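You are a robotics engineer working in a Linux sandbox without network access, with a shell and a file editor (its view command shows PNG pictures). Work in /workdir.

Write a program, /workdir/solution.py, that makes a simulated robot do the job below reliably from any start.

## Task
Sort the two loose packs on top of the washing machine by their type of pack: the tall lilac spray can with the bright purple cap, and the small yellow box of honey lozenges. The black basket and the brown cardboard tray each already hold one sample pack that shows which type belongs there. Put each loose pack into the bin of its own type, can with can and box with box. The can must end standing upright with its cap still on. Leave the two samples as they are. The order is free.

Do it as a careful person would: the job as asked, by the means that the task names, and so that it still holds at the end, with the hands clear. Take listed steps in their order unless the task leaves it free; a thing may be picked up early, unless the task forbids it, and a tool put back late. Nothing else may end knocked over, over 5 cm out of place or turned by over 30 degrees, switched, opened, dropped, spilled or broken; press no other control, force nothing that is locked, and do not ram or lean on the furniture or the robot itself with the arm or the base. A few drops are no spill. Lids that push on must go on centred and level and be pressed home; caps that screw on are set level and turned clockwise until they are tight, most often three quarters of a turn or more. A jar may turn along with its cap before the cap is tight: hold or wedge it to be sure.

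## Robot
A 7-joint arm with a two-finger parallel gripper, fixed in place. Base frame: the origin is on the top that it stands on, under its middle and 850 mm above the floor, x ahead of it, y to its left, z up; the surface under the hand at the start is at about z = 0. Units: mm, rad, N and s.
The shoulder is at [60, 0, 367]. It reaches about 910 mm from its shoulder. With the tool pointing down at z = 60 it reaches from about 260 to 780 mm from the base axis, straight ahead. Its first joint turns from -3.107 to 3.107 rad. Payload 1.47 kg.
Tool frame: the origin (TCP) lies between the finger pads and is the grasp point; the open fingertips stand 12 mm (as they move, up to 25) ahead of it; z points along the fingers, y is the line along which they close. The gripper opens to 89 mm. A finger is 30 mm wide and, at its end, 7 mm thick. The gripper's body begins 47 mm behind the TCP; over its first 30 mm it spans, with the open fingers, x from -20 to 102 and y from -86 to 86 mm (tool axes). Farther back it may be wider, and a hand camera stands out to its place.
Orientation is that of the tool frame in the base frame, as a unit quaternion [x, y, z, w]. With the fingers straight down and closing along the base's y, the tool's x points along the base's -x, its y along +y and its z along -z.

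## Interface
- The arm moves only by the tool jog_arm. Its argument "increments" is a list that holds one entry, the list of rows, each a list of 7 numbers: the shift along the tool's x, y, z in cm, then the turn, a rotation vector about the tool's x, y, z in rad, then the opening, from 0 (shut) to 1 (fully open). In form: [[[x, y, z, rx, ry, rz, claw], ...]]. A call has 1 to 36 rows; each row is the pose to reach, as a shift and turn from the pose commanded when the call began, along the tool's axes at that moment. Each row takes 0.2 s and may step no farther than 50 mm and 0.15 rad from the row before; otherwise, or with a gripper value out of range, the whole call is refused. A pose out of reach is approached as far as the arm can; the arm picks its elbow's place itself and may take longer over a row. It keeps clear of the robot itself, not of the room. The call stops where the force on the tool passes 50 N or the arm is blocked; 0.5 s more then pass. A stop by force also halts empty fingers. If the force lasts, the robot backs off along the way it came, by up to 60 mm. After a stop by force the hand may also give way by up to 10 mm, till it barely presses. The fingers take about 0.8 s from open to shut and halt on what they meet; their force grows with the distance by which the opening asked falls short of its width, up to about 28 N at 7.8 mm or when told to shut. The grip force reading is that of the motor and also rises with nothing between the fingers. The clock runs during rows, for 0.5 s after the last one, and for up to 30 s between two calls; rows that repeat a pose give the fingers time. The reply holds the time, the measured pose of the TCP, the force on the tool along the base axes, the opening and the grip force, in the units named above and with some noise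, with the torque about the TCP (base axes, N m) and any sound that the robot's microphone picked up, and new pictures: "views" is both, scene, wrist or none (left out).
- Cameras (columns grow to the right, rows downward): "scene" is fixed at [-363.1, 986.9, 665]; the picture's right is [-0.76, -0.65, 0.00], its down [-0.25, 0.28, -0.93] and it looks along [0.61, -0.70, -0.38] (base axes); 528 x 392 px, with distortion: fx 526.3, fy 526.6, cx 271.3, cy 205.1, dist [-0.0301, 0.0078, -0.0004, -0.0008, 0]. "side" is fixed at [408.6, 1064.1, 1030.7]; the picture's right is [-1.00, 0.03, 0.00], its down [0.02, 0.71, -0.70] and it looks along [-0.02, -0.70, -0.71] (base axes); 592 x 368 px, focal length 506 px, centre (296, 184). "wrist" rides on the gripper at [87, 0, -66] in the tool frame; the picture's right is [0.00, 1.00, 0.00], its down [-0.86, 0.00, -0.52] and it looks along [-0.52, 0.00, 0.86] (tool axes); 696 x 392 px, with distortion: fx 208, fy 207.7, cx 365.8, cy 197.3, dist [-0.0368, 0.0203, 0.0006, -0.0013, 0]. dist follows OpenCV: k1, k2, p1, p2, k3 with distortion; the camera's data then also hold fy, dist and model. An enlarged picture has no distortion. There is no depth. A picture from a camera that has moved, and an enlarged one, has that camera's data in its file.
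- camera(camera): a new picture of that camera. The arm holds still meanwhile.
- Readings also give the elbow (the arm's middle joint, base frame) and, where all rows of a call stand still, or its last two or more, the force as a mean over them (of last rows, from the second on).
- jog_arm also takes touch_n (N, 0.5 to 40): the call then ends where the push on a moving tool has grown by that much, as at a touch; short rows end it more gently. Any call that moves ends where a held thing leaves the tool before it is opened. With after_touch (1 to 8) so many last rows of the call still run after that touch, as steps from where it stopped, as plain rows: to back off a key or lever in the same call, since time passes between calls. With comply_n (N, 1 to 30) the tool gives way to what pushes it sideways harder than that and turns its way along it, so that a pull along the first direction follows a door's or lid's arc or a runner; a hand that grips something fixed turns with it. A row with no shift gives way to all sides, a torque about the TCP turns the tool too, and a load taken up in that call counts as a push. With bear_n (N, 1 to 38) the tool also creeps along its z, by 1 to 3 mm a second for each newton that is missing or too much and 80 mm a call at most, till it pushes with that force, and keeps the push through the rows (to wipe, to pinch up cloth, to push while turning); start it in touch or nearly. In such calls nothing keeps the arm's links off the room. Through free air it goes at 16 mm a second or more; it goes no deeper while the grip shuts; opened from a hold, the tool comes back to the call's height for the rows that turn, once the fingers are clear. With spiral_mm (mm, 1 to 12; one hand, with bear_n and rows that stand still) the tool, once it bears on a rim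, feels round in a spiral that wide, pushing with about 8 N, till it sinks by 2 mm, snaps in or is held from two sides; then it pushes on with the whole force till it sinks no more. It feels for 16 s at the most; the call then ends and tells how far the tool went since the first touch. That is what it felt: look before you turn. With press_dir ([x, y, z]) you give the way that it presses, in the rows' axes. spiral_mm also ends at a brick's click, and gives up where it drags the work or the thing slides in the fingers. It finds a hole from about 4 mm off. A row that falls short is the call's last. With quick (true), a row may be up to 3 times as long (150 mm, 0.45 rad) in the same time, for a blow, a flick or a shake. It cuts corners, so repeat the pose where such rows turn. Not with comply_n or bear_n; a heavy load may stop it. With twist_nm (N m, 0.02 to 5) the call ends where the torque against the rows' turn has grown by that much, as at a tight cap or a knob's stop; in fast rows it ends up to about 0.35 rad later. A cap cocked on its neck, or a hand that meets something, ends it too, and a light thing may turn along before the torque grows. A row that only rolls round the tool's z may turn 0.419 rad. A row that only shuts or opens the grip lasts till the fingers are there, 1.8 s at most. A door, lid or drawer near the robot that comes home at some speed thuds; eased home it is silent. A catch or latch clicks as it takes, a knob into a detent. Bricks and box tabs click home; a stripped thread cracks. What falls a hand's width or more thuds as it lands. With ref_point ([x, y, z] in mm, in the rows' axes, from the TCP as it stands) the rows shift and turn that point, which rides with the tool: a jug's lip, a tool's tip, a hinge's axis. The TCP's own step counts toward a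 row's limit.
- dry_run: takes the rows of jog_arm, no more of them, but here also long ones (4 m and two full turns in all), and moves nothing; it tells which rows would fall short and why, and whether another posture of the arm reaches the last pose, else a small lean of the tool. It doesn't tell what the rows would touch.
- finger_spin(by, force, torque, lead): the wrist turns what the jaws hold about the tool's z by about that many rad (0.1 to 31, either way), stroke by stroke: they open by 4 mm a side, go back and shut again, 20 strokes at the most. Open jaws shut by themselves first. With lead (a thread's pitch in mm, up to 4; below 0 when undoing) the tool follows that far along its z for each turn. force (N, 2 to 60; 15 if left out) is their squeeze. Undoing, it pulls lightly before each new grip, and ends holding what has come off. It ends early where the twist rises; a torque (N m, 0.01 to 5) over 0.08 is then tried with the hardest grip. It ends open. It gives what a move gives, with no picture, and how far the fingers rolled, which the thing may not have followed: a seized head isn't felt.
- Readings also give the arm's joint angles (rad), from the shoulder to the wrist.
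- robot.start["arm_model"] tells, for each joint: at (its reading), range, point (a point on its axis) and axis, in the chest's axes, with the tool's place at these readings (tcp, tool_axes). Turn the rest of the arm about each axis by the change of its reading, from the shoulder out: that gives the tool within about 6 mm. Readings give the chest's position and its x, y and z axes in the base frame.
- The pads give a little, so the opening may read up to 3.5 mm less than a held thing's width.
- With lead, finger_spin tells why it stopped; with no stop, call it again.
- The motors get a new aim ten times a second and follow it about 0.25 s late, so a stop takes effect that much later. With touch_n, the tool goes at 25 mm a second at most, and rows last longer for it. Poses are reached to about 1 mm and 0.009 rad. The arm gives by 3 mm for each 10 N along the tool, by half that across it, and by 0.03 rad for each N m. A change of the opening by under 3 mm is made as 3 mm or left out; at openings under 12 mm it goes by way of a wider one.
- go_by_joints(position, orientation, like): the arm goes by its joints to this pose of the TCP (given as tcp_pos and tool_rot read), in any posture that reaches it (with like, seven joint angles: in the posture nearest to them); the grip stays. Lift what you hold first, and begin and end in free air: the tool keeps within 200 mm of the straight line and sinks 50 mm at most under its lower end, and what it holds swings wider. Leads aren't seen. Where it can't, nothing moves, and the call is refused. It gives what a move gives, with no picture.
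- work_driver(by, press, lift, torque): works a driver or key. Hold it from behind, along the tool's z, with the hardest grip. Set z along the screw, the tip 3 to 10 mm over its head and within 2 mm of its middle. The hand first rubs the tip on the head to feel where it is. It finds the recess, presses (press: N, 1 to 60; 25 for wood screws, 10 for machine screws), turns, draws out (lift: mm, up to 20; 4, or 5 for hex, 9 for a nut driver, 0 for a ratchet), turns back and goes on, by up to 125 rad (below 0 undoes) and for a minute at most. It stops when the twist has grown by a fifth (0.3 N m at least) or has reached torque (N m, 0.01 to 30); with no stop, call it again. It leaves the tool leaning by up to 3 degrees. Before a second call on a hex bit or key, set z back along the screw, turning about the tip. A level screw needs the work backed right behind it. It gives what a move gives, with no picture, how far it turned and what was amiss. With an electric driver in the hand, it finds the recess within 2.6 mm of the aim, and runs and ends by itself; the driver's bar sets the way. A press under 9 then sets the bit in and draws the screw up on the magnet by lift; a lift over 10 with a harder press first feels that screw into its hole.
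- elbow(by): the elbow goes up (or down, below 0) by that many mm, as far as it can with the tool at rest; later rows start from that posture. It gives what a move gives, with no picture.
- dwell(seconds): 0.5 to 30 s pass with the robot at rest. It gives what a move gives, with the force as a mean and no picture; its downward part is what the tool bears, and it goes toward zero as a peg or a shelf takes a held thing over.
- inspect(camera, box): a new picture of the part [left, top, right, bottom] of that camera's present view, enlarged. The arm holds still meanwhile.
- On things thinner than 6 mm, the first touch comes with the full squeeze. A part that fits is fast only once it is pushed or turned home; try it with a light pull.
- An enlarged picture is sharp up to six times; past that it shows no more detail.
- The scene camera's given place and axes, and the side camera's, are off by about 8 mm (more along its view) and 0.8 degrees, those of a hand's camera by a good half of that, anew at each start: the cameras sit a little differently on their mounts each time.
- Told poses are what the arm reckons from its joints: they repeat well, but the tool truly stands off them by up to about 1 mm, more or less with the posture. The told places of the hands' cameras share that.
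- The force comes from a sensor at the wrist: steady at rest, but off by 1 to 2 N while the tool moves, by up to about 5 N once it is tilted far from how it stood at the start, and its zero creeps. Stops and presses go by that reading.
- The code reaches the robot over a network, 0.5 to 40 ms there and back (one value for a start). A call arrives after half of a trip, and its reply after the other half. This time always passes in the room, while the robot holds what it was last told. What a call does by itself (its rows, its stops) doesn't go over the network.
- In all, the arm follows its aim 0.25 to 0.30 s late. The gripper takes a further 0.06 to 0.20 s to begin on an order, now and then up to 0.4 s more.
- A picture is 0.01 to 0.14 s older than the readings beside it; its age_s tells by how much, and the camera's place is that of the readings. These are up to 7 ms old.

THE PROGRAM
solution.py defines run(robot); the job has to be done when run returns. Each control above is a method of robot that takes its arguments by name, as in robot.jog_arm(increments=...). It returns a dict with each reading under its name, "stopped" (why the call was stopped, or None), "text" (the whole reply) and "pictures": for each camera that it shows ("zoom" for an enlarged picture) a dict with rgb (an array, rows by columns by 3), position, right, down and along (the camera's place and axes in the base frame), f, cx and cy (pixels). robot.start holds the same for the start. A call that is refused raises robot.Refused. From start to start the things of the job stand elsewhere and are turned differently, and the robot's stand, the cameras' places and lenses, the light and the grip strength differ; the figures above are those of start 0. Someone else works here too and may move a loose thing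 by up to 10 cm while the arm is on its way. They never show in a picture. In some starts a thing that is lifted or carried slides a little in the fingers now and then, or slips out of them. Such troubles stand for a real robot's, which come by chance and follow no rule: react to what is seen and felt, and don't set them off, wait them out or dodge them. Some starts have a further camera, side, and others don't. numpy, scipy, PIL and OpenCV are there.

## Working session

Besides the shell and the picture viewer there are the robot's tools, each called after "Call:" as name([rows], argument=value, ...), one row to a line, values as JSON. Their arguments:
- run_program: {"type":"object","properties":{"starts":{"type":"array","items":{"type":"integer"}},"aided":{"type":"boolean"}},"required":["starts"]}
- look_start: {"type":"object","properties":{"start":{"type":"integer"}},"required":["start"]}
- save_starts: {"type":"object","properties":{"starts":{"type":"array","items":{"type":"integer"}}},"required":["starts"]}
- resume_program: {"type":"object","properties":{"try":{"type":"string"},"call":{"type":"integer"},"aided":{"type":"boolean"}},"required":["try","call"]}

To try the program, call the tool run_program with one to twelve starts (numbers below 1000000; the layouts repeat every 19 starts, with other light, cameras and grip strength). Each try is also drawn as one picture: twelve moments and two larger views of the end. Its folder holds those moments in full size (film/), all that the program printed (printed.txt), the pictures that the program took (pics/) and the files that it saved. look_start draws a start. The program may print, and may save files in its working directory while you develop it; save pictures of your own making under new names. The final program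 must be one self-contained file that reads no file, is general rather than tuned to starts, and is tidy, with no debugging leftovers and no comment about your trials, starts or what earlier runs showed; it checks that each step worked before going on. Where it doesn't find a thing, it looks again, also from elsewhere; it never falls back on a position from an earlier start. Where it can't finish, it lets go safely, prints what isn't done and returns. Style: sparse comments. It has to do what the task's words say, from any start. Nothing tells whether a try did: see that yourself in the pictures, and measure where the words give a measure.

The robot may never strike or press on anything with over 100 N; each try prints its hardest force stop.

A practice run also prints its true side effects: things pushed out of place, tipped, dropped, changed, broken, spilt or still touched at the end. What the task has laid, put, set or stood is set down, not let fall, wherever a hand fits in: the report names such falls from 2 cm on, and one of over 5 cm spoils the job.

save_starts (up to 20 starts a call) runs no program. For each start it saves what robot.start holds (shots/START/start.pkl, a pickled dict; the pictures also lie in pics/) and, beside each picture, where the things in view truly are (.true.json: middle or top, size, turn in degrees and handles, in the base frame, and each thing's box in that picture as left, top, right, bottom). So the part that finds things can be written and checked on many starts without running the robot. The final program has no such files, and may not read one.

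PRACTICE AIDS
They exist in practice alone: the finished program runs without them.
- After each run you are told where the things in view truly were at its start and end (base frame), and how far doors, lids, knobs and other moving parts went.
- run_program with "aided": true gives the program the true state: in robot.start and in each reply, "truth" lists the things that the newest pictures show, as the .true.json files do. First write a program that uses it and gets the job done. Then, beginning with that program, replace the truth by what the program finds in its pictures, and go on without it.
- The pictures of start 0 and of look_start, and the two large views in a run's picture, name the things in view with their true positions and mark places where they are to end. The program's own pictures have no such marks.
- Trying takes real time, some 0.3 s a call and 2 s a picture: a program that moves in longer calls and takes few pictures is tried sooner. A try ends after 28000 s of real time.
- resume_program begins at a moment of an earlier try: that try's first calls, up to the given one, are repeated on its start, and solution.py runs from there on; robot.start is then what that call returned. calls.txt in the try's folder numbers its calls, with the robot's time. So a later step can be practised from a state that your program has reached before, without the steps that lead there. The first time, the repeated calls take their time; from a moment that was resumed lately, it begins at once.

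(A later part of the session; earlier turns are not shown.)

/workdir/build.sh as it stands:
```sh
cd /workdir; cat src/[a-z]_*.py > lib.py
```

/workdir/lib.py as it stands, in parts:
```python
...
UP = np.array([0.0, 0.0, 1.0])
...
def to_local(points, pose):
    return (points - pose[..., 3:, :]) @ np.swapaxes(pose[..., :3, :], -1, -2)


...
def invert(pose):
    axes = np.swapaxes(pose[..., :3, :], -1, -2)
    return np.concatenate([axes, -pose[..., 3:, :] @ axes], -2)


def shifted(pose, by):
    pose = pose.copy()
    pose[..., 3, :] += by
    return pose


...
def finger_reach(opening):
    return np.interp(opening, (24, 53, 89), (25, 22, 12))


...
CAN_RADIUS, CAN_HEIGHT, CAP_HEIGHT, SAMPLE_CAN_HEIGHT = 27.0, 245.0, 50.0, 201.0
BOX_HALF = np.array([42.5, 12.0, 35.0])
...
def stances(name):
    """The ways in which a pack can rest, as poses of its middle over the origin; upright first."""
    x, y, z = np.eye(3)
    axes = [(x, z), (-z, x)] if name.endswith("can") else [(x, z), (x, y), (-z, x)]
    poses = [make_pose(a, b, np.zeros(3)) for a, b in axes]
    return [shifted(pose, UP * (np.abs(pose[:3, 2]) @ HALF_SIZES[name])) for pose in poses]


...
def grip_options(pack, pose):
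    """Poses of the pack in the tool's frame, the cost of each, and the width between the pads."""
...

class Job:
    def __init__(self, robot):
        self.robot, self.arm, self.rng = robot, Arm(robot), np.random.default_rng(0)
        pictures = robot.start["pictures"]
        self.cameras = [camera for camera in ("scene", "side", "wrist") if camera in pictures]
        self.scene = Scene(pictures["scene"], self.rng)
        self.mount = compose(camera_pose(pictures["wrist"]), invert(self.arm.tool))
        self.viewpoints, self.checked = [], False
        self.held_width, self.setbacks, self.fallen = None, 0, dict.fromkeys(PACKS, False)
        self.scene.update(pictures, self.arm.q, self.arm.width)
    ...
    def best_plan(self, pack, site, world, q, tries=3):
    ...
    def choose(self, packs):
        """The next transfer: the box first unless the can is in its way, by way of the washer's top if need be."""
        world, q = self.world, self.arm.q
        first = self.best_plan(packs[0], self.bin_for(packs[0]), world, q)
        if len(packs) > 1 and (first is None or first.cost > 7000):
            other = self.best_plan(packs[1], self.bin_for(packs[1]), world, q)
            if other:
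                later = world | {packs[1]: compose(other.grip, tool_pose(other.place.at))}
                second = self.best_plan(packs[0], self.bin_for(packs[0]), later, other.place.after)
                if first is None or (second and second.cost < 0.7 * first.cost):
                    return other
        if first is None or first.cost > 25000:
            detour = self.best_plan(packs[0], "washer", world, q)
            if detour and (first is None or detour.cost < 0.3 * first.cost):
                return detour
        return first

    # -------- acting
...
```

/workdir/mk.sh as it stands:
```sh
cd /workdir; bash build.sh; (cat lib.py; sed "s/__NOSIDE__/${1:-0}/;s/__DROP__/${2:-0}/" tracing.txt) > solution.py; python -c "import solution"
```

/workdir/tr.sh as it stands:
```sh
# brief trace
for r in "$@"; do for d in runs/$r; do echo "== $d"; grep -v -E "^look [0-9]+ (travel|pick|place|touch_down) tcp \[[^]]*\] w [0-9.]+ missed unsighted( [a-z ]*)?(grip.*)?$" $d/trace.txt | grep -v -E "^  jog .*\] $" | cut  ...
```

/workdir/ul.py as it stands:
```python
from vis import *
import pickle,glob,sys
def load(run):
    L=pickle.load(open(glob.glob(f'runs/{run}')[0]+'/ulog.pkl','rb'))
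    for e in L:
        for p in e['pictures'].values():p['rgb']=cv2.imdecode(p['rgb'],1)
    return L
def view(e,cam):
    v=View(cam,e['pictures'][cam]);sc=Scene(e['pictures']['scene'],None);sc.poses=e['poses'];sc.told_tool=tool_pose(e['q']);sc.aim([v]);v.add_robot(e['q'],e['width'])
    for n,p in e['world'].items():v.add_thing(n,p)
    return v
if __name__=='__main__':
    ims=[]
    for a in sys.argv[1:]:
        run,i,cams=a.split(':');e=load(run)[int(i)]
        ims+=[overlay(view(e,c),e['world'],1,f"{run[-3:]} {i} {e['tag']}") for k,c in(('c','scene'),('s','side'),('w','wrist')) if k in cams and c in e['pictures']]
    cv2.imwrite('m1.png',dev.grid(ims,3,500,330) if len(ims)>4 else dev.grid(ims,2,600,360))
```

View /workdir/runs/016_start53/film.png

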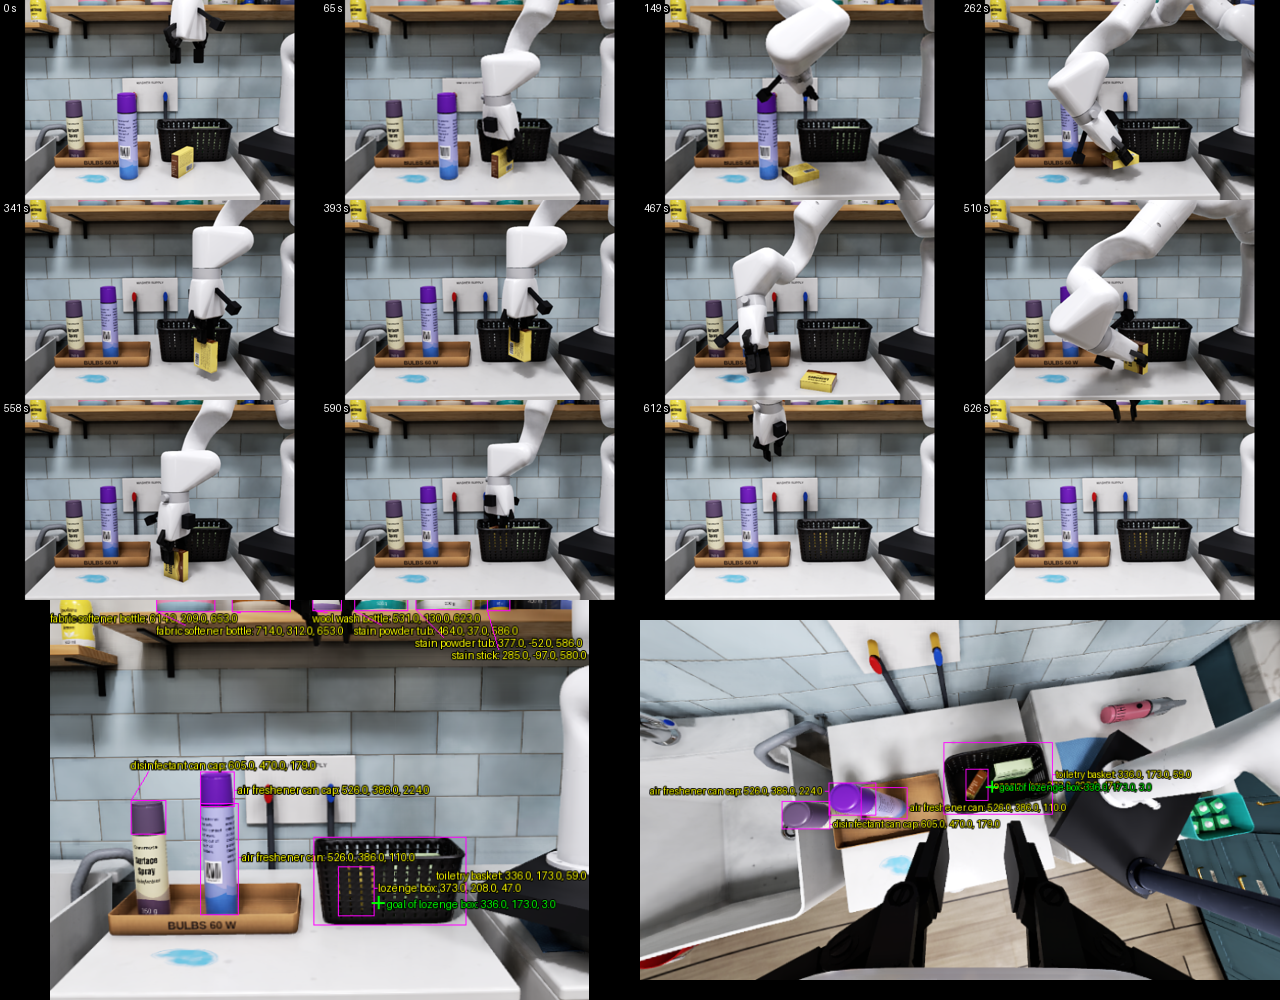

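```bash
cd /workdir; export OMP_NUM_THREADS=1 OPENBLAS_NUM_THREADS=1; python - <<'E'
def sub(p,*pairs):
    s=open(p).read()
    for a,b in pairs:
        assert s.count(a)==1,(p,a,s.count(a));s=s.replace(a,b)
    open(p,'w').write(s)
sub('src/e_job.py',
("""class Job:
""",'''def is_poorly_held(pack, grip, width):
    """Whether the pads are on the can's cap, or only just on the box."""
    if pack == "can":
        return invert(grip)[3, 2] > CAN_HEIGHT / 2 - CAP_HEIGHT
    return (BOX_HALF - np.abs(to_local(finger_reach(width) * UP, grip)))[0, np.abs(grip[:3, 1]) < 0.7].min() < 11


class Job:
'''),
("""        if first is None or first.cost > 25000:
            detour = self.best_plan(packs[0], "washer", world, q)
            if detour and (first is None or detour.cost < 0.3 * first.cost):
                return detour
        return first
""","""        held = self.scene.held
        regrip = held and is_poorly_held(held, self.scene.poses[held], self.held_width)
        if first is None or first.cost > 25000 or regrip:
            detour = self.best_plan(packs[0], "washer", world, q)
            if detour and (first is None or detour.cost < (1 if regrip else 0.3) * first.cost):
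                return detour
        return first
"""))
E
bash build.sh; python - <<'E'
from lib import *
for pack,P in(('box',stances('box')[0]),('box',stances('box')[1]),('box',stances('box')[2]),('can',stances('can')[0])):
    G,c,w=grip_options(pack,P);print(pack,w,[[int(is_poorly_held(pack,shifted(g,s*(UP if pack=='box' else -g[2])),w)) for g in G] for s in(0,15,30,50)])
E
bash mk.sh
```

```text
box 24.0 [[0, 0, 0, 0, 0, 0, 0, 0, 0, 0, 0, 0, 0, 0, 0, 0, 0, 0], [0, 0, 1, 0, 0, 1, 0, 0, 1, 0, 0, 1, 0, 0, 1, 0, 0, 1], [1, 1, 1, 1, 1, 1, 1, 1, 1, 1, 1, 1, 1, 1, 1, 1, 1, 1], [1, 1, 1, 1, 1, 1, 1, 1, 1, 1, 1, 1, 1, 1, 1, 1, 1, 1]]
box 70.0 [[1, 1, 1, 1, 1, 1, 1, 1, 1, 0, 0, 0, 1, 1, 1, 1, 1, 1, 1, 1, 1, 0, 0, 0, 1, 1, 1, 1, 1, 1, 1, 1, 1], [1, 1, 1, 1, 1, 1, 1, 1, 1, 1, 1, 1, 1, 1, 1, 1, 1, 1, 1, 1, 1, 1, 1, 1, 1, 1, 1, 1, 1, 1, 1, 1, 1], [1, 1, 1, 1, 1, 1, 1, 1, 1, 1, 1, 1, 1, 1, 1, 1, 1, 1, 1, 1, 1, 1, 1, 1, 1, 1, 1, 1, 1, 1, 1, 1, 1], [1, 1, 1, 1, 1, 1, 1, 1, 1, 1, 1, 1, 1, 1, 1, 1, 1, 1, 1, 1, 1, 1, 1, 1, 1, 1, 1, 1, 1, 1, 1, 1, 1]]
box 24.0 [[0, 0, 0, 0, 0, 0, 0, 0, 0, 0, 0, 0, 0, 0, 0, 0, 0, 0], [0, 0, 1, 0, 0, 1, 0, 0, 1, 0, 0, 1, 0, 0, 1, 0, 0, 1], [1, 1, 1, 1, 1, 1, 1, 1, 1, 1, 1, 1, 1, 1, 1, 1, 1, 1], [1, 1, 1, 1, 1, 1, 1, 1, 1, 1, 1, 1, 1, 1, 1, 1, 1, 1]]
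can 54.0 [[0, 0, 0, 0, 0, 0, 0, 0, 0, 0], [0, 0, 0, 0, 0, 0, 0, 0, 0, 0], [0, 0, 0, 0, 0, 0, 1, 1, 1, 1], [1, 1, 1, 1, 1, 1, 1, 1, 1, 1]]
```

Call:
run_program(starts=[55,56,57,58,60,61,62,63])

```text
start 55: the program ran to its end; ended at 247 s after 167 calls; force stops 0; side effects: none; picture: runs/017_start55/film.png
truly, at the start (base frame, mm): lozenge box middle [12.0, -328.0, 35.0], turned -49.0 degrees; black basket top [337.0, -340.0, 3.0], turned -90.0 degrees; air freshener can middle [114.0, -213.0, 106.0], turned -41.0 degrees; bulb tray top [317.0, -40.0, 3.0], turned -90.0 degrees; disinfectant can cap middle [317.0, 60.0, 179.0], turned -90.0 degrees; washer hot valve middle [454.0, -110.0, 170.0], turned to 90.0 degrees (shut 0.0, open 90.0); disinfectant can middle [317.0, 60.0, 87.0], turned -90.0 degrees; bulb tray middle [317.0, -40.0, 18.0], turned -90.0 degrees; washer cold valve middle [454.0, -250.0, 170.0], turned to 90.0 degrees (shut 0.0, open 90.0); air freshener can cap middle [114.0, -213.0, 220.0], turned -41.0 degrees; toiletry basket middle [337.0, -340.0, 59.0], turned -90.0 degrees; face mask box middle [362.0, -390.0, 49.0], turned -90.0 degrees; fabric softener bottle middle [337.0, -118.0, 653.0], turned -88.0 degrees; wool wash bottle middle [334.0, -233.0, 623.0], turned -89.0 degrees; fabric softener bottle middle [334.0, 26.0, 653.0], turned -92.0 degrees
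truly, at the end (base frame, mm): lozenge box middle [335.0, -298.0, 39.0], turned 50.0 degrees; black basket top [337.0, -340.0, 3.0], turned -90.0 degrees; air freshener can middle [315.0, -66.0, 110.0], turned -61.0 degrees; toiletry basket middle [337.0, -340.0, 59.0], turned -90.0 degrees; face mask box middle [362.0, -390.0, 49.0], turned -90.0 degrees; air freshener can cap middle [315.0, -66.0, 224.0], turned -61.0 degrees; washer cold valve middle [454.0, -250.0, 170.0], turned to 90.0 degrees (shut 0.0, open 90.0); washer hot valve middle [454.0, -110.0, 170.0], turned to 90.0 degrees (shut 0.0, open 90.0); stain powder tub middle [352.0, -346.0, 586.0], turned -91.0 degrees; bulb tray middle [317.0, -40.0, 18.0], turned -90.0 degrees; wool wash bottle middle [334.0, -233.0, 623.0], turned -89.0 degrees; stain powder tub middle [353.0, -470.0, 586.0], turned -88.0 degrees; disinfectant can cap middle [317.0, 60.0, 179.0], turned -90.0 degrees; stain stick middle [320.0, -567.0, 580.0], turned -98.0 degrees; disinfectant can middle [317.0, 60.0, 87.0], turned -90.0 degrees; handkerchief middle [122.0, -671.0, 1.0], its own corners [[-13.0, -547.0, 1.0], [-29.0, -768.0, 1.0], [250.0, -789.0, 1.0], [266.0, -569.0, 1.0]], 100% lying open
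truly, parts that move: washer hot valve turns from 0 (shut) to 90 (open) degrees: 90 at the start, 90 to 90 on the way, 90 at the end; washer cold valve turns from 0 (shut) to 90 (open) degrees: 90 at the start, 90 to 90 on the way, 90 at the end; washing machine soap drawer slides from 0 (shut) to 200 (open) mm: 0 at the start, 0 to 0 on the way, 0 at the end; washing machine program dial turns from 0 (shut) to 315 (open) degrees: 0 at the start, 0 to 0 on the way, 0 at the end; tumble dryer water tank slides from 0 (shut) to 200 (open) mm: 0 at the start, 0 to 0 on the way, 0 at the end
Looking again: the pack has slid in the fingers
The box is in its bin.
The can is in its bin.

start 56: the simulator could not run this start; take another

start 57: the program ran to its end; ended at 205 s after 138 calls; force stops 0; side effects: none; picture: runs/017_start57/film.png
truly, at the start (base frame, mm): lozenge box middle [233.0, 153.0, 35.0], turned 32.0 degrees; air freshener can middle [497.0, 288.0, 106.0], turned 24.0 degrees; air freshener can cap middle [497.0, 288.0, 220.0], turned 24.0 degrees; washing machine program dial middle [283.0, 459.0, -73.0], turned to 0.0 degrees (shut 0.0, open 315.0); washing machine power button middle [179.0, 344.0, -89.0], slid to -0.0 (shut 0.0, open 2.0)
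truly, at the end (base frame, mm): lozenge box middle [549.0, 29.0, 39.0], turned 92.0 degrees; air freshener can middle [689.0, 202.0, 110.0], turned 20.0 degrees; bulb tray top [711.0, 222.0, 3.0], turned -135.0 degrees; air freshener can cap middle [689.0, 202.0, 224.0], turned 20.0 degrees; disinfectant can cap middle [782.0, 293.0, 179.0], turned -135.0 degrees; washer hot valve middle [738.0, 96.0, 170.0], turned to 90.0 degrees (shut 0.0, open 90.0); disinfectant can middle [782.0, 293.0, 87.0], turned -135.0 degrees; bulb tray middle [711.0, 222.0, 18.0], turned -135.0 degrees; washer cold valve middle [639.0, -3.0, 170.0], turned to 90.0 degrees (shut 0.0, open 90.0); toiletry basket middle [513.0, -4.0, 59.0], turned -135.0 degrees; face mask box middle [496.0, -57.0, 49.0], turned -135.0 degrees; washing machine soap drawer middle [476.0, 522.0, -80.0], slid to 0.0 (shut 0.0, open 200.0); wool wash bottle middle [567.0, 95.0, 623.0], turned -134.0 degrees; fabric softener bottle middle [650.0, 174.0, 653.0], turned -133.0 degrees; washing machine program dial middle [283.0, 459.0, -73.0], turned to 0.0 degrees (shut 0.0, open 315.0); stain powder tub middle [500.0, 2.0, 586.0], turned -136.0 degrees
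truly, parts that move: washing machine program dial turns from 0 (shut) to 315 (open) degrees: 0 at the start, 0 to 0 on the way, 0 at the end; washing machine power button slides from 0 (shut) to 2 (open) mm: -0 at the start, -0 to -0 on the way, -0 at the end; washer cold valve turns from 0 (shut) to 90 (open) degrees: 90 at the start, 90 to 90 on the way, 90 at the end; washing machine start button slides from 0 (shut) to 2 (open) mm: -0 at the start, -0 to -0 on the way, -0 at the end; tumble dryer water tank slides from 0 (shut) to 200 (open) mm: 0 at the start, 0 to 0 on the way, 0 at the end; washer hot valve turns from 0 (shut) to 90 (open) degrees: 90 at the start, 90 to 90 on the way, 90 at the end; washing machine soap drawer slides from 0 (shut) to 200 (open) mm: 0 at the start, 0 to 0 on the way, 0 at the end
The box is in its bin.
The can is in its bin.

start 58: the program ran to its end; ended at 406 s after 275 calls; force stops 0; side effects: none; picture: runs/017_start58/film.png
truly, at the start (base frame, mm): lozenge box middle [266.0, 70.0, 35.0], turned 179.0 degrees; black basket top [360.0, -111.0, 3.0], turned 180.0 degrees; air freshener can middle [550.0, 95.0, 106.0], turned -137.0 degrees; bulb tray top [660.0, -91.0, 3.0], turned 180.0 degrees; air freshener can cap middle [550.0, 95.0, 220.0], turned -137.0 degrees; toiletry basket middle [360.0, -111.0, 59.0], turned 180.0 degrees; face mask box middle [310.0, -136.0, 49.0], turned 180.0 degrees; disinfectant can cap middle [760.0, -91.0, 179.0], turned 180.0 degrees; bulb tray middle [660.0, -91.0, 18.0], turned 180.0 degrees; disinfectant can middle [760.0, -91.0, 87.0], turned 180.0 degrees; washer cold valve middle [450.0, -404.0, 170.0], turned to 90.0 degrees (shut 0.0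, open 90.0); washer hot valve middle [590.0, -404.0, 170.0], turned to 90.0 degrees (shut 0.0, open 90.0)
truly, at the end (base frame, mm): lozenge box middle [414.0, -111.0, 39.0], turned 49.0 degrees; air freshener can middle [636.0, -76.0, 110.0], turned -141.0 degrees; air freshener can cap middle [636.0, -76.0, 224.0], turned -141.0 degrees; washing machine program dial middle [525.0, 174.0, -73.0], turned to 0.0 degrees (shut 0.0, open 315.0)
truly, parts that move: washer cold valve turns from 0 (shut) to 90 (open) degrees: 90 at the start, 90 to 90 on the way, 90 at the end; washer hot valve turns from 0 (shut) to 90 (open) degrees: 90 at the start, 90 to 90 on the way, 90 at the end; washing machine power button slides from 0 (shut) to 2 (open) mm: -0 at the start, -0 to -0 on the way, -0 at the end; washing machine program dial turns from 0 (shut) to 315 (open) degrees: 0 at the start, 0 to 0 on the way, 0 at the end; washing machine start button slides from 0 (shut) to 2 (open) mm: -0 at the start, -0 to -0 on the way, -0 at the end; washing machine soap drawer slides from 0 (shut) to 200 (open) mm: 0 at the start, 0 to 0 on the way, 0 at the end; tumble dryer water tank slides from 0 (shut) to 200 (open) mm: 0 at the start, 0 to 0 on the way, 0 at the end; tumble dryer program dial turns from 0 (shut) to 315 (open) degrees: 0 at the start, 0 to 0 on the way, 0 at the end
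Looking again: the pack has slid in the fingers
Looking again: stopped in row 4: the held thing left the tool; the commanded pose is now the measured one
Looking again: the pack has slid in the fingers
Looking again: stopped in row 3: the force on the tool changed by as much as was asked; the commanded pose now lies on the row's line, as far along as the tool got
Looking again: the pack has slid in the fingers
Looking again: the pack has slid in the fingers
Looking again: the pack has slid in the fingers
The box is in its bin.
The can is in its bin.

start 60: the program ran to its end; ended at 218 s after 151 calls; force stops 0; side effects: none; picture: runs/017_start60/film.png
truly, at the start (base frame, mm): lozenge box middle [424.0, 158.0, 35.0], turned -107.0 degrees; black basket top [501.0, 8.0, 3.0], turned -135.0 degrees; air freshener can middle [431.0, 347.0, 106.0], turned 88.0 degrees; bulb tray top [699.0, 234.0, 3.0], turned -135.0 degrees; air freshener can cap middle [431.0, 347.0, 220.0], turned 88.0 degrees; washing machine program dial middle [283.0, 459.0, -73.0], turned to 0.0 degrees (shut 0.0, open 315.0); washing machine power button middle [179.0, 344.0, -89.0], slid to -0.0 (shut 0.0, open 2.0); washing machine start button middle [105.0, 270.0, -89.0], slid to -0.0 (shut 0.0, open 2.0); washing machine soap drawer middle [476.0, 522.0, -80.0], slid to 0.0 (shut 0.0, open 200.0)
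truly, at the end (base frame, mm): lozenge box middle [538.0, 42.0, 39.0], turned -90.0 degrees; black basket top [501.0, 8.0, 3.0], turned -135.0 degrees; air freshener can middle [692.0, 221.0, 110.0], turned 81.0 degrees; bulb tray top [699.0, 234.0, 3.0], turned -135.0 degrees; air freshener can cap middle [692.0, 221.0, 224.0], turned 81.0 degrees; wool wash bottle middle [567.0, 95.0, 623.0], turned -134.0 degrees; fabric softener bottle middle [650.0, 174.0, 653.0], turned -133.0 degrees; disinfectant can cap middle [770.0, 305.0, 179.0], turned -135.0 degrees; stain powder tub middle [500.0, 2.0, 586.0], turned -136.0 degrees; washer hot valve middle [738.0, 96.0, 170.0], turned to 90.0 degrees (shut 0.0, open 90.0); washer cold valve middle [639.0, -3.0, 170.0], turned to 90.0 degrees (shut 0.0, open 90.0); fabric softener bottle middle [749.0, 277.0, 653.0], turned -137.0 degrees; disinfectant can middle [770.0, 305.0, 87.0], turned -135.0 degrees; toiletry basket middle [501.0, 8.0, 59.0], turned -135.0 degrees; bulb tray middle [699.0, 234.0, 18.0], turned -135.0 degrees; stain powder tub middle [413.0, -87.0, 586.0], turned -133.0 degrees
truly, parts that move: washing machine program dial turns from 0 (shut) to 315 (open) degrees: 0 at the start, 0 to 0 on the way, 0 at the end; washing machine power button slides from 0 (shut) to 2 (open) mm: -0 at the start, -0 to -0 on the way, -0 at the end; washing machine start button slides from 0 (shut) to 2 (open) mm: -0 at the start, -0 to -0 on the way, -0 at the end; washing machine soap drawer slides from 0 (shut) to 200 (open) mm: 0 at the start, 0 to 0 on the way, 0 at the end; washer hot valve turns from 0 (shut) to 90 (open) degrees: 90 at the start, 90 to 90 on the way, 90 at the end; washer cold valve turns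 from 0 (shut) to 90 (open) degrees: 90 at the start, 90 to 90 on the way, 90 at the end
Looking again: the pack has slid in the fingers
The box is in its bin.
The can is in its bin.

start 61: the program ran to its end; ended at 383 s after 240 calls; force stops 0; side effects: none; picture: runs/017_start61/film.png
truly, at the start (base frame, mm): lozenge box middle [155.0, -319.0, 35.0], turned 96.0 degrees; air freshener can middle [46.0, -215.0, 106.0], turned -65.0 degrees; bulb tray top [330.0, -40.0, 3.0], turned -90.0 degrees; air freshener can cap middle [46.0, -215.0, 220.0], turned -65.0 degrees; face mask box middle [375.0, -390.0, 49.0], turned -90.0 degrees; handkerchief middle [122.0, -671.0, 1.0], its own corners [[-13.0, -547.0, 1.0], [-29.0, -768.0, 1.0], [250.0, -789.0, 1.0], [266.0, -569.0, 1.0]], 100% lying open; toiletry basket middle [350.0, -340.0, 59.0], turned -90.0 degrees; washer cold valve middle [454.0, -250.0, 170.0], turned to 90.0 degrees (shut 0.0, open 90.0)
truly, at the end (base frame, mm): lozenge box middle [350.0, -287.0, 39.0], turned -41.0 degrees; black basket top [350.0, -340.0, 3.0], turned -90.0 degrees; air freshener can middle [329.0, -47.0, 110.0], turned -44.0 degrees; bulb tray top [330.0, -40.0, 3.0], turned -90.0 degrees; washer cold valve middle [454.0, -250.0, 170.0], turned to 90.0 degrees (shut 0.0, open 90.0); toiletry basket middle [350.0, -340.0, 59.0], turned -90.0 degrees; face mask box middle [375.0, -390.0, 49.0], turned -90.0 degrees; air freshener can cap middle [329.0, -47.0, 224.0], turned -44.0 degrees; washer hot valve middle [454.0, -110.0, 170.0], turned to 90.0 degrees (shut 0.0, open 90.0); disinfectant can cap middle [330.0, 60.0, 179.0], turned -90.0 degrees; bulb tray middle [330.0,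 -40.0, 18.0], turned -90.0 degrees; disinfectant can middle [330.0, 60.0, 87.0], turned -90.0 degrees
truly, parts that move: washer cold valve turns from 0 (shut) to 90 (open) degrees: 90 at the start, 90 to 90 on the way, 90 at the end; washer hot valve turns from 0 (shut) to 90 (open) degrees: 90 at the start, 90 to 90 on the way, 90 at the end; washing machine program dial turns from 0 (shut) to 315 (open) degrees: 0 at the start, 0 to 0 on the way, 0 at the end; tumble dryer water tank slides from 0 (shut) to 200 (open) mm: 0 at the start, 0 to 0 on the way, 0 at the end; washing machine soap drawer slides from 0 (shut) to 200 (open) mm: 0 at the start, 0 to 0 on the way, 0 at the end
Looking again: stopped in row 4: the held thing left the tool; the commanded pose is now the measured one
Looking again: stopped in row 9: the held thing left the tool; the commanded pose is now the measured one
Looking again: the pack has slid in the fingers
The box is in its bin.
The can is in its bin.

start 62: the program ran to its end; ended at 158 s after 103 calls; force stops 0; side effects: none; picture: runs/017_start62/film.png
truly, at the start (base frame, mm): lozenge box middle [254.0, 366.0, 35.0], turned -159.0 degrees; black basket top [353.0, 156.0, 3.0], turned -135.0 degrees; air freshener can middle [370.0, 407.0, 106.0], turned -40.0 degrees; bulb tray top [551.0, 383.0, 3.0], turned -135.0 degrees; air freshener can cap middle [370.0, 407.0, 220.0], turned -40.0 degrees; toiletry basket middle [353.0, 156.0, 59.0], turned -135.0 degrees; washing machine power button middle [179.0, 344.0, -89.0], slid to -0.0 (shut 0.0, open 2.0); washing machine program dial middle [283.0, 459.0, -73.0], turned to 0.0 degrees (shut 0.0, open 315.0); face mask box middle [335.0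, 103.0, 49.0], turned -135.0 degrees; washing machine start button middle [105.0, 270.0, -89.0], slid to -0.0 (shut 0.0, open 2.0); bulb tray middle [551.0, 383.0, 18.0], turned -135.0 degrees; disinfectant can cap middle [621.0, 453.0, 179.0], turned -135.0 degrees
truly, at the end (base frame, mm): lozenge box middle [387.0, 189.0, 39.0], turned -170.0 degrees; air freshener can middle [509.0, 332.0, 110.0], turned -74.0 degrees; bulb tray top [551.0, 383.0, 3.0], turned -135.0 degrees; air freshener can cap middle [509.0, 332.0, 224.0], turned -74.0 degrees; disinfectant can cap middle [621.0, 453.0, 179.0], turned -135.0 degrees; toiletry basket middle [353.0, 156.0, 59.0], turned -135.0 degrees; face mask box middle [335.0, 103.0, 49.0], turned -135.0 degrees; fabric softener bottle middle [749.0, 277.0, 653.0], turned -137.0 degrees
truly, parts that move: washing machine power button slides from 0 (shut) to 2 (open) mm: -0 at the start, -0 to -0 on the way, -0 at the end; washing machine program dial turns from 0 (shut) to 315 (open) degrees: 0 at the start, 0 to 0 on the way, 0 at the end; washing machine start button slides from 0 (shut) to 2 (open) mm: -0 at the start, -0 to -0 on the way, -0 at the end; washing machine soap drawer slides from 0 (shut) to 200 (open) mm: 0 at the start, 0 to 0 on the way, 0 at the end; tumble dryer water tank slides from 0 (shut) to 200 (open) mm: 0 at the start, 0 to 0 on the way, 0 at the end; washer cold valve turns from 0 (shut) to 90 (open) degrees: 90 at the start, 90 to 90 on the way, 90 at the end; washer hot valve turns from 0 (shut) to 90 (open) degrees: 90 at the start, 90 to 90 on the way, 90 at the end
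The box is in its bin.
The can is in its bin.

start 63: the program ran to its end; ended at 205 s after 143 calls; force stops 0; side effects: none; picture: runs/017_start63/film.png
truly, at the start (base frame, mm): lozenge box middle [221.0, 233.0, 35.0], turned 0.0 degrees; black basket top [397.0, 113.0, 3.0], turned -135.0 degrees; air freshener can middle [364.0, 335.0, 106.0], turned 95.0 degrees; bulb tray top [595.0, 339.0, 3.0], turned -135.0 degrees; stain powder tub middle [377.0, -52.0, 586.0], turned -133.0 degrees; stain stick middle [285.0, -97.0, 580.0], turned -143.0 degrees; stain powder tub middle [464.0, 37.0, 586.0], turned -136.0 degrees; stain stick middle [319.0, -129.0, 580.0], turned -140.0 degrees; air freshener can cap middle [364.0, 335.0, 220.0], turned 95.0 degrees; face mask box middle [379.0, 59.0, 49.0], turned -135.0 degrees; toiletry basket middle [397.0, 113.0, 59.0], turned -135.0 degrees; stain powder tub cap middle [464.0, 37.0, 637.0], turned -136.0 degrees; washer cold valve middle [604.0, 33.0, 170.0], turned to 90.0 degrees (shut 0.0, open 90.0); spray starch can middle [245.0, -150.0, 624.0], turned -137.0 degrees; wool wash bottle middle [531.0, 130.0, 623.0], turned -134.0 degrees; spray starch can middle [298.0, -200.0, 624.0], turned -128.0 degrees
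truly, at the end (base frame, mm): lozenge box middle [434.0, 150.0, 39.0], turned 92.0 degrees; black basket top [397.0, 113.0, 3.0], turned -135.0 degrees; air freshener can middle [564.0, 305.0, 110.0], turned 78.0 degrees; bulb tray top [595.0, 339.0, 3.0], turned -135.0 degrees; air freshener can cap middle [564.0, 305.0, 224.0], turned 78.0 degrees; disinfectant can cap middle [665.0, 410.0, 179.0], turned -135.0 degrees; disinfectant can middle [665.0, 410.0, 87.0], turned -135.0 degrees; bulb tray middle [595.0, 339.0, 18.0], turned -135.0 degrees; toiletry basket middle [397.0, 113.0, 59.0], turned -135.0 degrees; washing machine program dial middle [248.0, 495.0, -73.0], turned to 0.0 degrees (shut 0.0, open 315.0); washing machine soap drawer middle [440.0, 558.0, -80.0], slid to 0.0 (shut 0.0, open 200.0); wool wash bottle middle [531.0, 130.0, 623.0], turned -134.0 degrees; face mask box middle [379.0, 60.0, 49.0], turned -135.0 degrees; fabric softener bottle middle [614.0, 209.0, 653.0], turned -133.0 degrees
truly, parts that move: washer cold valve turns from 0 (shut) to 90 (open) degrees: 90 at the start, 90 to 90 on the way, 90 at the end; washing machine power button slides from 0 (shut) to 2 (open) mm: -0 at the start, -0 to -0 on the way, -0 at the end; washing machine start button slides from 0 (shut) to 2 (open) mm: -0 at the start, -0 to -0 on the way, -0 at the end; washing machine program dial turns from 0 (shut) to 315 (open) degrees: 0 at the start, 0 to 0 on the way, 0 at the end; tumble dryer water tank slides from 0 (shut) to 200 (open) mm: 0 at the start, 0 to 0 on the way, 0 at the end; washing machine soap drawer slides from 0 (shut) to 200 (open) mm: 0 at the start, 0 to 0 on the way, 0 at the end; tumble dryer program dial turns from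 0 (shut) to 315 (open) degrees: 0 at the start, 0 to 0 on the way, 0 at the end; washer hot valve turns from 0 (shut) to 90 (open) degrees: 90 at the start, 90 to 90 on the way, 90 at the end
Looking again: the sample box is not where it was
The box is in its bin.
The can is in its bin.
```

```bash
cd /workdir; W=150 bash tr.sh '017_*' | grep -v -E "^  jog.*stopped in row 1[4-9]: the force"
```

```text
== runs/017_start55
look 0 _i tcp [310. -82. 220.] w 88.8 missed unsighted box can taps 
look 1 survey tcp [ 134. -238.  435.] w 88.8 +taps missed unsighted 
plan box basket 16s cost 3592 (253 2622)
look 6 pick tcp [  14. -331.  104.] w 23.7 box30 missed unsighted grip [-6.6 -0.1 54.2] [ 0.14 -0.   -0.99]
!! the pack has slid in the fingers ['pick', 'check_unchanged']
look 7 recover tcp [  14. -331.  104.] w 23.7 missed unsighted grip [-6.6 -0.1 54.2] [ 0.14 -0.01 -0.99]
plan box basket 8s cost 2856 (0 1903)
plan box washer 12s cost 447 (0 174)
plan box basket 13s cost 4172 (610 2440)
look 16 travel tcp [ 233. -351.  227.] w 23.7 box8 missed unsighted grip [-7.  -1.4 32. ] [ 0.2  -0.05 -0.98]
look 18 place tcp [ 334. -293.   92.] w 23.7 box6 missed unsighted grip [-7.  -1.2 38. ] [ 0.19 -0.05 -0.98]
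plan can tray 6s cost 1972 (241 246)
look 31 survey tcp [ 195. -317.  251.] w 81.6 missed unsighted 
== runs/017_start57
look 0 _i tcp [292. 431. 324.] w 88.8 missed unsighted 
look 1 survey tcp [383. 263. 425.] w 88.8 missed unsighted 
plan box basket 9s cost 5331 (1276 2507)
look 7 travel tcp [499. 106. 204.] w 23.7 box12 missed unsighted grip [-5.8  0.1 34.2] [ 0.11 -0.01 -0.99]
plan can tray 11s cost 1510 (238 159)
look 18 travel tcp [684. 207. 208.] w 53.1 can7 missed unsighted grip [-29.3   0.2   6.5] [ 1.    0.   -0.05]
look 22 survey tcp [516. 280. 243.] w 81.6 missed unsighted 
== runs/017_start58
look 0 _i tcp [461. -40. 331.] w 88.8 missed unsighted box 
look 1 survey tcp [ 312. -107.  405.] w 88.8 missed unsighted 
plan box basket 9s cost 4169 (445 2157)
look 8 pick tcp [264.  72. 160.] w 23.5 box30 missed unsighted grip [-7.1  0.2 54.5] [ 0.14  0.01 -0.99]
!! the pack has slid in the fingers ['pick', 'check_unchanged']
look 9 recover tcp [264.  72. 160.] w 23.5 missed unsighted grip [-7.1  0.2 54.8] [ 0.14  0.01 -0.99]
plan box basket 6s cost 1512 (0 1098)
plan box washer 5s cost 375 (0 183)
plan box basket 10s cost 2520 (310 1819)
  jog t 131.9 [343.   65.  104.1] aim [343.8  65.4 104.4] w 20.9 0.0 f [0.4, 0.2, -0.5] stopped in row 4: the held thing left the tool; the commande
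!! stopped in row 4: the held thing left the tool; the commanded pose is now the measured one ['pick', 'go']
look 17 recover tcp [343.  65. 104.] w 20.9 +box missed unsighted 
plan box basket 16s cost 3063 (247 1787)
plan can tray 7s cost 1441 (158 139)
look 32 pick tcp [547.  98. 199.] w 53.3 can29 missed unsighted grip [-57.6   1.4  15.2] [ 0.98  0.   -0.17]
!! the pack has slid in the fingers ['pick', 'check_unchanged']
look 33 recover tcp [547.  98. 199.] w 53.3 missed unsighted grip [-57.8   1.5  14.6] [ 0.99  0.   -0.17]
plan can tray 3s cost 365 (0 133)
  jog t 255.6 [563.6  77.  220.7] aim [592.3  28.4 261. ] w 54.5 0.3 f [0.5, -0.6, -0.2] stopped in row 3: the force on the tool changed by as much a
!! stopped in row 3: the force on the tool changed by as much as was asked; the commanded pose now lies on the row's line, as far along as the tool go
look 34 recover tcp [564.  77. 221.] w 54.5 can39 missed unsighted grip [-93.4   2.2  29.5] [ 0.98  0.   -0.2 ]
  jog t 258.9 [563.5  75.5 220.2] aim [563.6  77.  149. ] w 53.3 20.0 f [0.0, -0.4, 0.2] stopped in row 3: the force on the tool changed by as much a
look 35 set_down_here tcp [564.  75. 220.] w 82.1 missed unsighted 
plan can tray 6s cost 627 (209 146)
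look 39 pick tcp [560.  69. 200.] w 53.5 can46 missed unsighted grip [-74.4   0.8  18.1] [ 0.98  0.   -0.18]
!! the pack has slid in the fingers ['pick', 'check_unchanged']
look 40 recover tcp [560.  69. 200.] w 53.5 missed unsighted grip [-74.4   0.8  18. ] [ 0.98  0.   -0.19]
  jog t 295.0 [560.2  70.3 199.8] aim [559.8  68.6 127.9] w 53.5 20.5 f [0.0, -0.3, 0.5] stopped in row 3: the force on the tool changed by as much a
look 41 set_down_here tcp [560.  69. 200.] w 82.1 missed unsighted 
plan can tray 6s cost 572 (189 155)
look 45 pick tcp [558.  70. 200.] w 53.3 can46 missed unsighted grip [-74.3   0.8  18.2] [ 0.98  0.01 -0.19]
!! the pack has slid in the fingers ['pick', 'check_unchanged']
look 46 recover tcp [558.  70. 200.] w 53.3 missed unsighted grip [-74.3   0.9  18.2] [ 0.98  0.   -0.19]
  jog t 332.1 [557.4  71.  199.5] aim [557.8  70.3 127.9] w 53.3 20.4 f [0.3, -0.3, -2.7] stopped in row 3: the force on the tool changed by as much a
look 47 set_down_here tcp [557.  71. 200.] w 81.6 missed unsighted 
plan can tray 6s cost 646 (197 216)
look 51 pick tcp [555.  72. 213.] w 54.0 can25 missed unsighted grip [-54.8   0.1  10.8] [ 0.99  0.02 -0.16]
!! the pack has slid in the fingers ['pick', 'check_unchanged']
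look 52 recover tcp [555.  72. 213.] w 54.0 missed unsighted grip [-54.9  -0.1  10.8] [ 0.99  0.02 -0.16]
plan can tray 3s cost 281 (0 135)
look 56 place tcp [606.  -1. 199.] w 82.3 can27 missed unsighted 
look 57 survey tcp [459. 277. 339.] w 82.3 missed unsighted 
== runs/017_start60
look 0 _i tcp [222. 435. 256.] w 88.8 missed unsighted taps sample can 
look 1 survey tcp [422. 315. 361.] w 88.8 missed unsighted 
plan box basket 15s cost 3667 (307 2234)
look 2 travel tcp [480. 207. 258.] w 50.0 basket6 taps5 missed unsighted 
look 8 travel tcp [535.  38. 216.] w 23.7 box6 missed unsighted grip [-2.5 -0.2 29.8] [ 0.12 -0.   -0.99]
plan can tray 8s cost 1585 (145 146)
look 17 pick tcp [426. 347. 198.] w 53.2 can37 missed unsighted grip [-66.7   0.9   6. ] [ 0.98  0.01 -0.19]
!! the pack has slid in the fingers ['pick', 'check_unchanged']
look 18 recover tcp [426. 347. 198.] w 53.2 missed unsighted grip [-66.9   1.    6.2] [ 0.98  0.01 -0.19]
  jog t 142.1 [426.1 347.7 192.2] aim [426.1 347.3 126.3] w 53.2 18.3 f [0.3, 1.2, -4.5] stopped in row 6: the force on the tool changed by as much a
look 19 set_down_here tcp [426. 348. 192.] w 81.6 missed unsighted 
plan can tray 8s cost 624 (153 165)
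look 29 survey tcp [515. 242. 363.] w 81.6 missed unsighted 
== runs/017_start61
look 0 _i tcp [ 149. -489.  329.] w 88.8 missed unsighted 
look 1 survey tcp [ 111. -314.  437.] w 88.8 sample can23 missed unsighted 
plan box basket 12s cost 4214 (715 2084)
  jog t 59.4 [ 153.7 -321.3  105.7] aim [ 153.4 -321.9  106.1] w 20.8 0.1 f [0.1, 0.0, 0.2] stopped in row 4: the held thing left the tool; the comman
!! stopped in row 4: the held thing left the tool; the commanded pose is now the measured one ['pick', 'go']
look 6 recover tcp [ 154. -321.  106.] w 20.8 +box missed unsighted 
plan box basket 11s None
plan can tray 9s cost 1348 (232 247)
plan box basket 6s None
plan box basket 15s None
plan box washer 13s cost 2439 (1307 289)
plan box basket 6s cost 3314 (572 2027)
  jog t 265.2 [ 137.  -295.6  180.4] aim [ 211.8 -335.7  231.9] w 20.8 0.0 f [-0.5, -0.1, -0.3] stopped in row 9: the held thing left the tool; the co
!! stopped in row 9: the held thing left the tool; the commanded pose is now the measured one ['place', 'travel', 'follow']
look 29 recover tcp [ 137. -295.  180.] w 20.8 +box missed unsighted 
plan box basket 6s cost 4692 (858 1928)
look 34 travel tcp [ 246. -294.  249.] w 23.6 box10 missed unsighted grip [-0.6 -0.9 34.6] [ 0.15 -0.01 -0.99]
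look 35 travel tcp [ 352. -289.  207.] w 23.6 box6 missed unsighted grip [-2.1 -1.3 40. ] [ 0.15 -0.01 -0.99]
!! the pack has slid in the fingers ['place', 'travel', 'check_unchanged']
look 36 recover tcp [ 352. -289.  207.] w 23.6 missed unsighted grip [-2.1 -1.6 40.1] [ 0.15 -0.01 -0.99]
plan box basket 4s cost 2391 (0 1949)
look 38 place tcp [ 351. -290.  101.] w 23.6 box7 missed unsighted grip [-3.  -1.3 47. ] [ 0.15 -0.01 -0.99]
look 41 survey tcp [ 224. -320.  294.] w 35.2 missed unsighted 
== runs/017_start62
look 0 _i tcp [202. 369. 257.] w 88.8 missed unsighted taps sample can 
look 1 survey tcp [191. 274. 402.] w 88.8 missed unsighted 
plan box basket 11s cost 3740 (581 2238)
plan can tray 7s cost 1283 (478 223)
look 17 place tcp [510. 326. 195.] w 53.2 can7 missed unsighted grip [-45.4  -0.2  27.4] [ 0.89  0.   -0.45]
look 20 survey tcp [367. 266. 439.] w 82.4 missed unsighted 
== runs/017_start63
look 0 _i tcp [315.  58. 350.] w 88.8 missed unsighted 
look 1 survey tcp [230. 326. 319.] w 88.8 missed unsighted 
plan box basket 13s cost 4018 (727 1761)
plan can tray 6s cost 1691 (239 142)
!! the sample box is not where it was ['pick', 'travel', 'check_unchanged']
look 16 recover tcp [280. 384. 171.] w 88.4 missed unsighted 
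plan can tray 6s cost 651 (243 149)
look 25 survey tcp [370. 409. 320.] w 81.9 missed unsighted 
```

```bash
cd /workdir; tail -9 runs/017_start58/trace.txt | cut -c1-170; tail -12 runs/017_start58/jogs.txt | cut -c1-130; echo; sed -n '/look 15/,/look 16/p' runs/017_start63/trace.txt | cut -c1-170; export OMP_NUM_THREADS=1; python ul.py 017_start58:55:csw 017_start58:56:csw
```

```text
look 52 recover tcp [555.  72. 213.] w 54.0 missed unsighted grip [-54.9  -0.1  10.8] [ 0.99  0.02 -0.16]
plan can tray 3s cost 281 (0 135)
look 53 travel tcp [616. -93. 237.] w 54.0 missed unsighted grip [-54.7  -0.2  10.5] [ 0.99  0.02 -0.15]
look 54 place tcp [616. -93. 205.] w 54.0 missed unsighted grip [-55.4  -0.1  11.3] [ 0.99  0.03 -0.15]
  jog t 392.6 [616.5 -91.5 183.4] aim [616.8 -92.3 170.3] w 54.0 18.0 f [0.6, -0.2, -3.2] stopped in row 16: the force on the tool changed by as much 
look 55 touch_down tcp [616. -92. 183.] w 54.0 missed unsighted grip [-54.7  -0.   11.9] [ 0.99  0.03 -0.15]
  jog t 396.2 [617.  -91.  183.5] aim [616.5 -91.5 183.4] w 82.3 0.0 f [0.3, -0.2, -1.7] 
look 56 place tcp [606.  -1. 199.] w 82.3 can27 missed unsighted 
look 57 survey tcp [459. 277. 339.] w 82.3 missed unsighted 
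48 ['move', 'go', 'pick'] t352.8 n7 [542. 112. 161.] w88.8 f[0.4, 0.1, -0.1]  
49 ['move', 'go', 'pick'] t357.6 n6 [555.  72. 154.] w88.8 f[0.4, -0.1, -0.2]  
50 ['set_opening', 'pick', 'step'] t361.3 n2 [556.  72. 154.] w53.5 f[1.0, 0.3, 0.2]  
50 ['move', 'go', 'pick'] t363.1 n6 [555.  72. 213.] w54.0 f[0.7, -0.1, -3.6]  
52 ['follow', 'travel', 'place'] t379.7 n12 [617. -92. 237.] w54.0 f[0.1, 0.0, -3.9]  
53 ['move', 'go', 'place'] t383.7 n1 [618. -92. 237.] w54.0 f[0.3, 0.0, -3.8]  
53 ['move', 'go', 'place'] t385.5 n6 [616. -93. 205.] w54.0 f[0.3, -0.2, -3.6]  
54 ['move', 'go', 'place'] t388.8 n1 [617. -93. 204.] w54.0 f[0.3, 0.1, -3.8]  
54 ['move', 'touch_down', 'place'] t392.6 n23 [616. -92. 183.] w54.0 f[0.6, -0.2, -3.2] stopped in row 16: the force on the tool c
55 ['set_opening', 'release', 'place'] t396.2 n2 [617. -91. 184.] w82.3 f[0.3, -0.2, -1.7]  
55 ['move', 'go', 'place'] t398.7 n10 [606.  -1. 199.] w82.3 f[0.0, -0.1, -0.6]  
56 ['follow', 'survey', 'step'] t405.1 n14 [459. 277. 339.] w82.3 f[0.1, 0.0, -0.1]  

look 15 travel tcp [280. 384. 171.] w 88.4 missed unsighted 
!! the sample box is not where it was ['pick', 'travel', 'check_unchanged']
look 16 recover tcp [280. 384. 171.] w 88.4 missed unsighted 
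```

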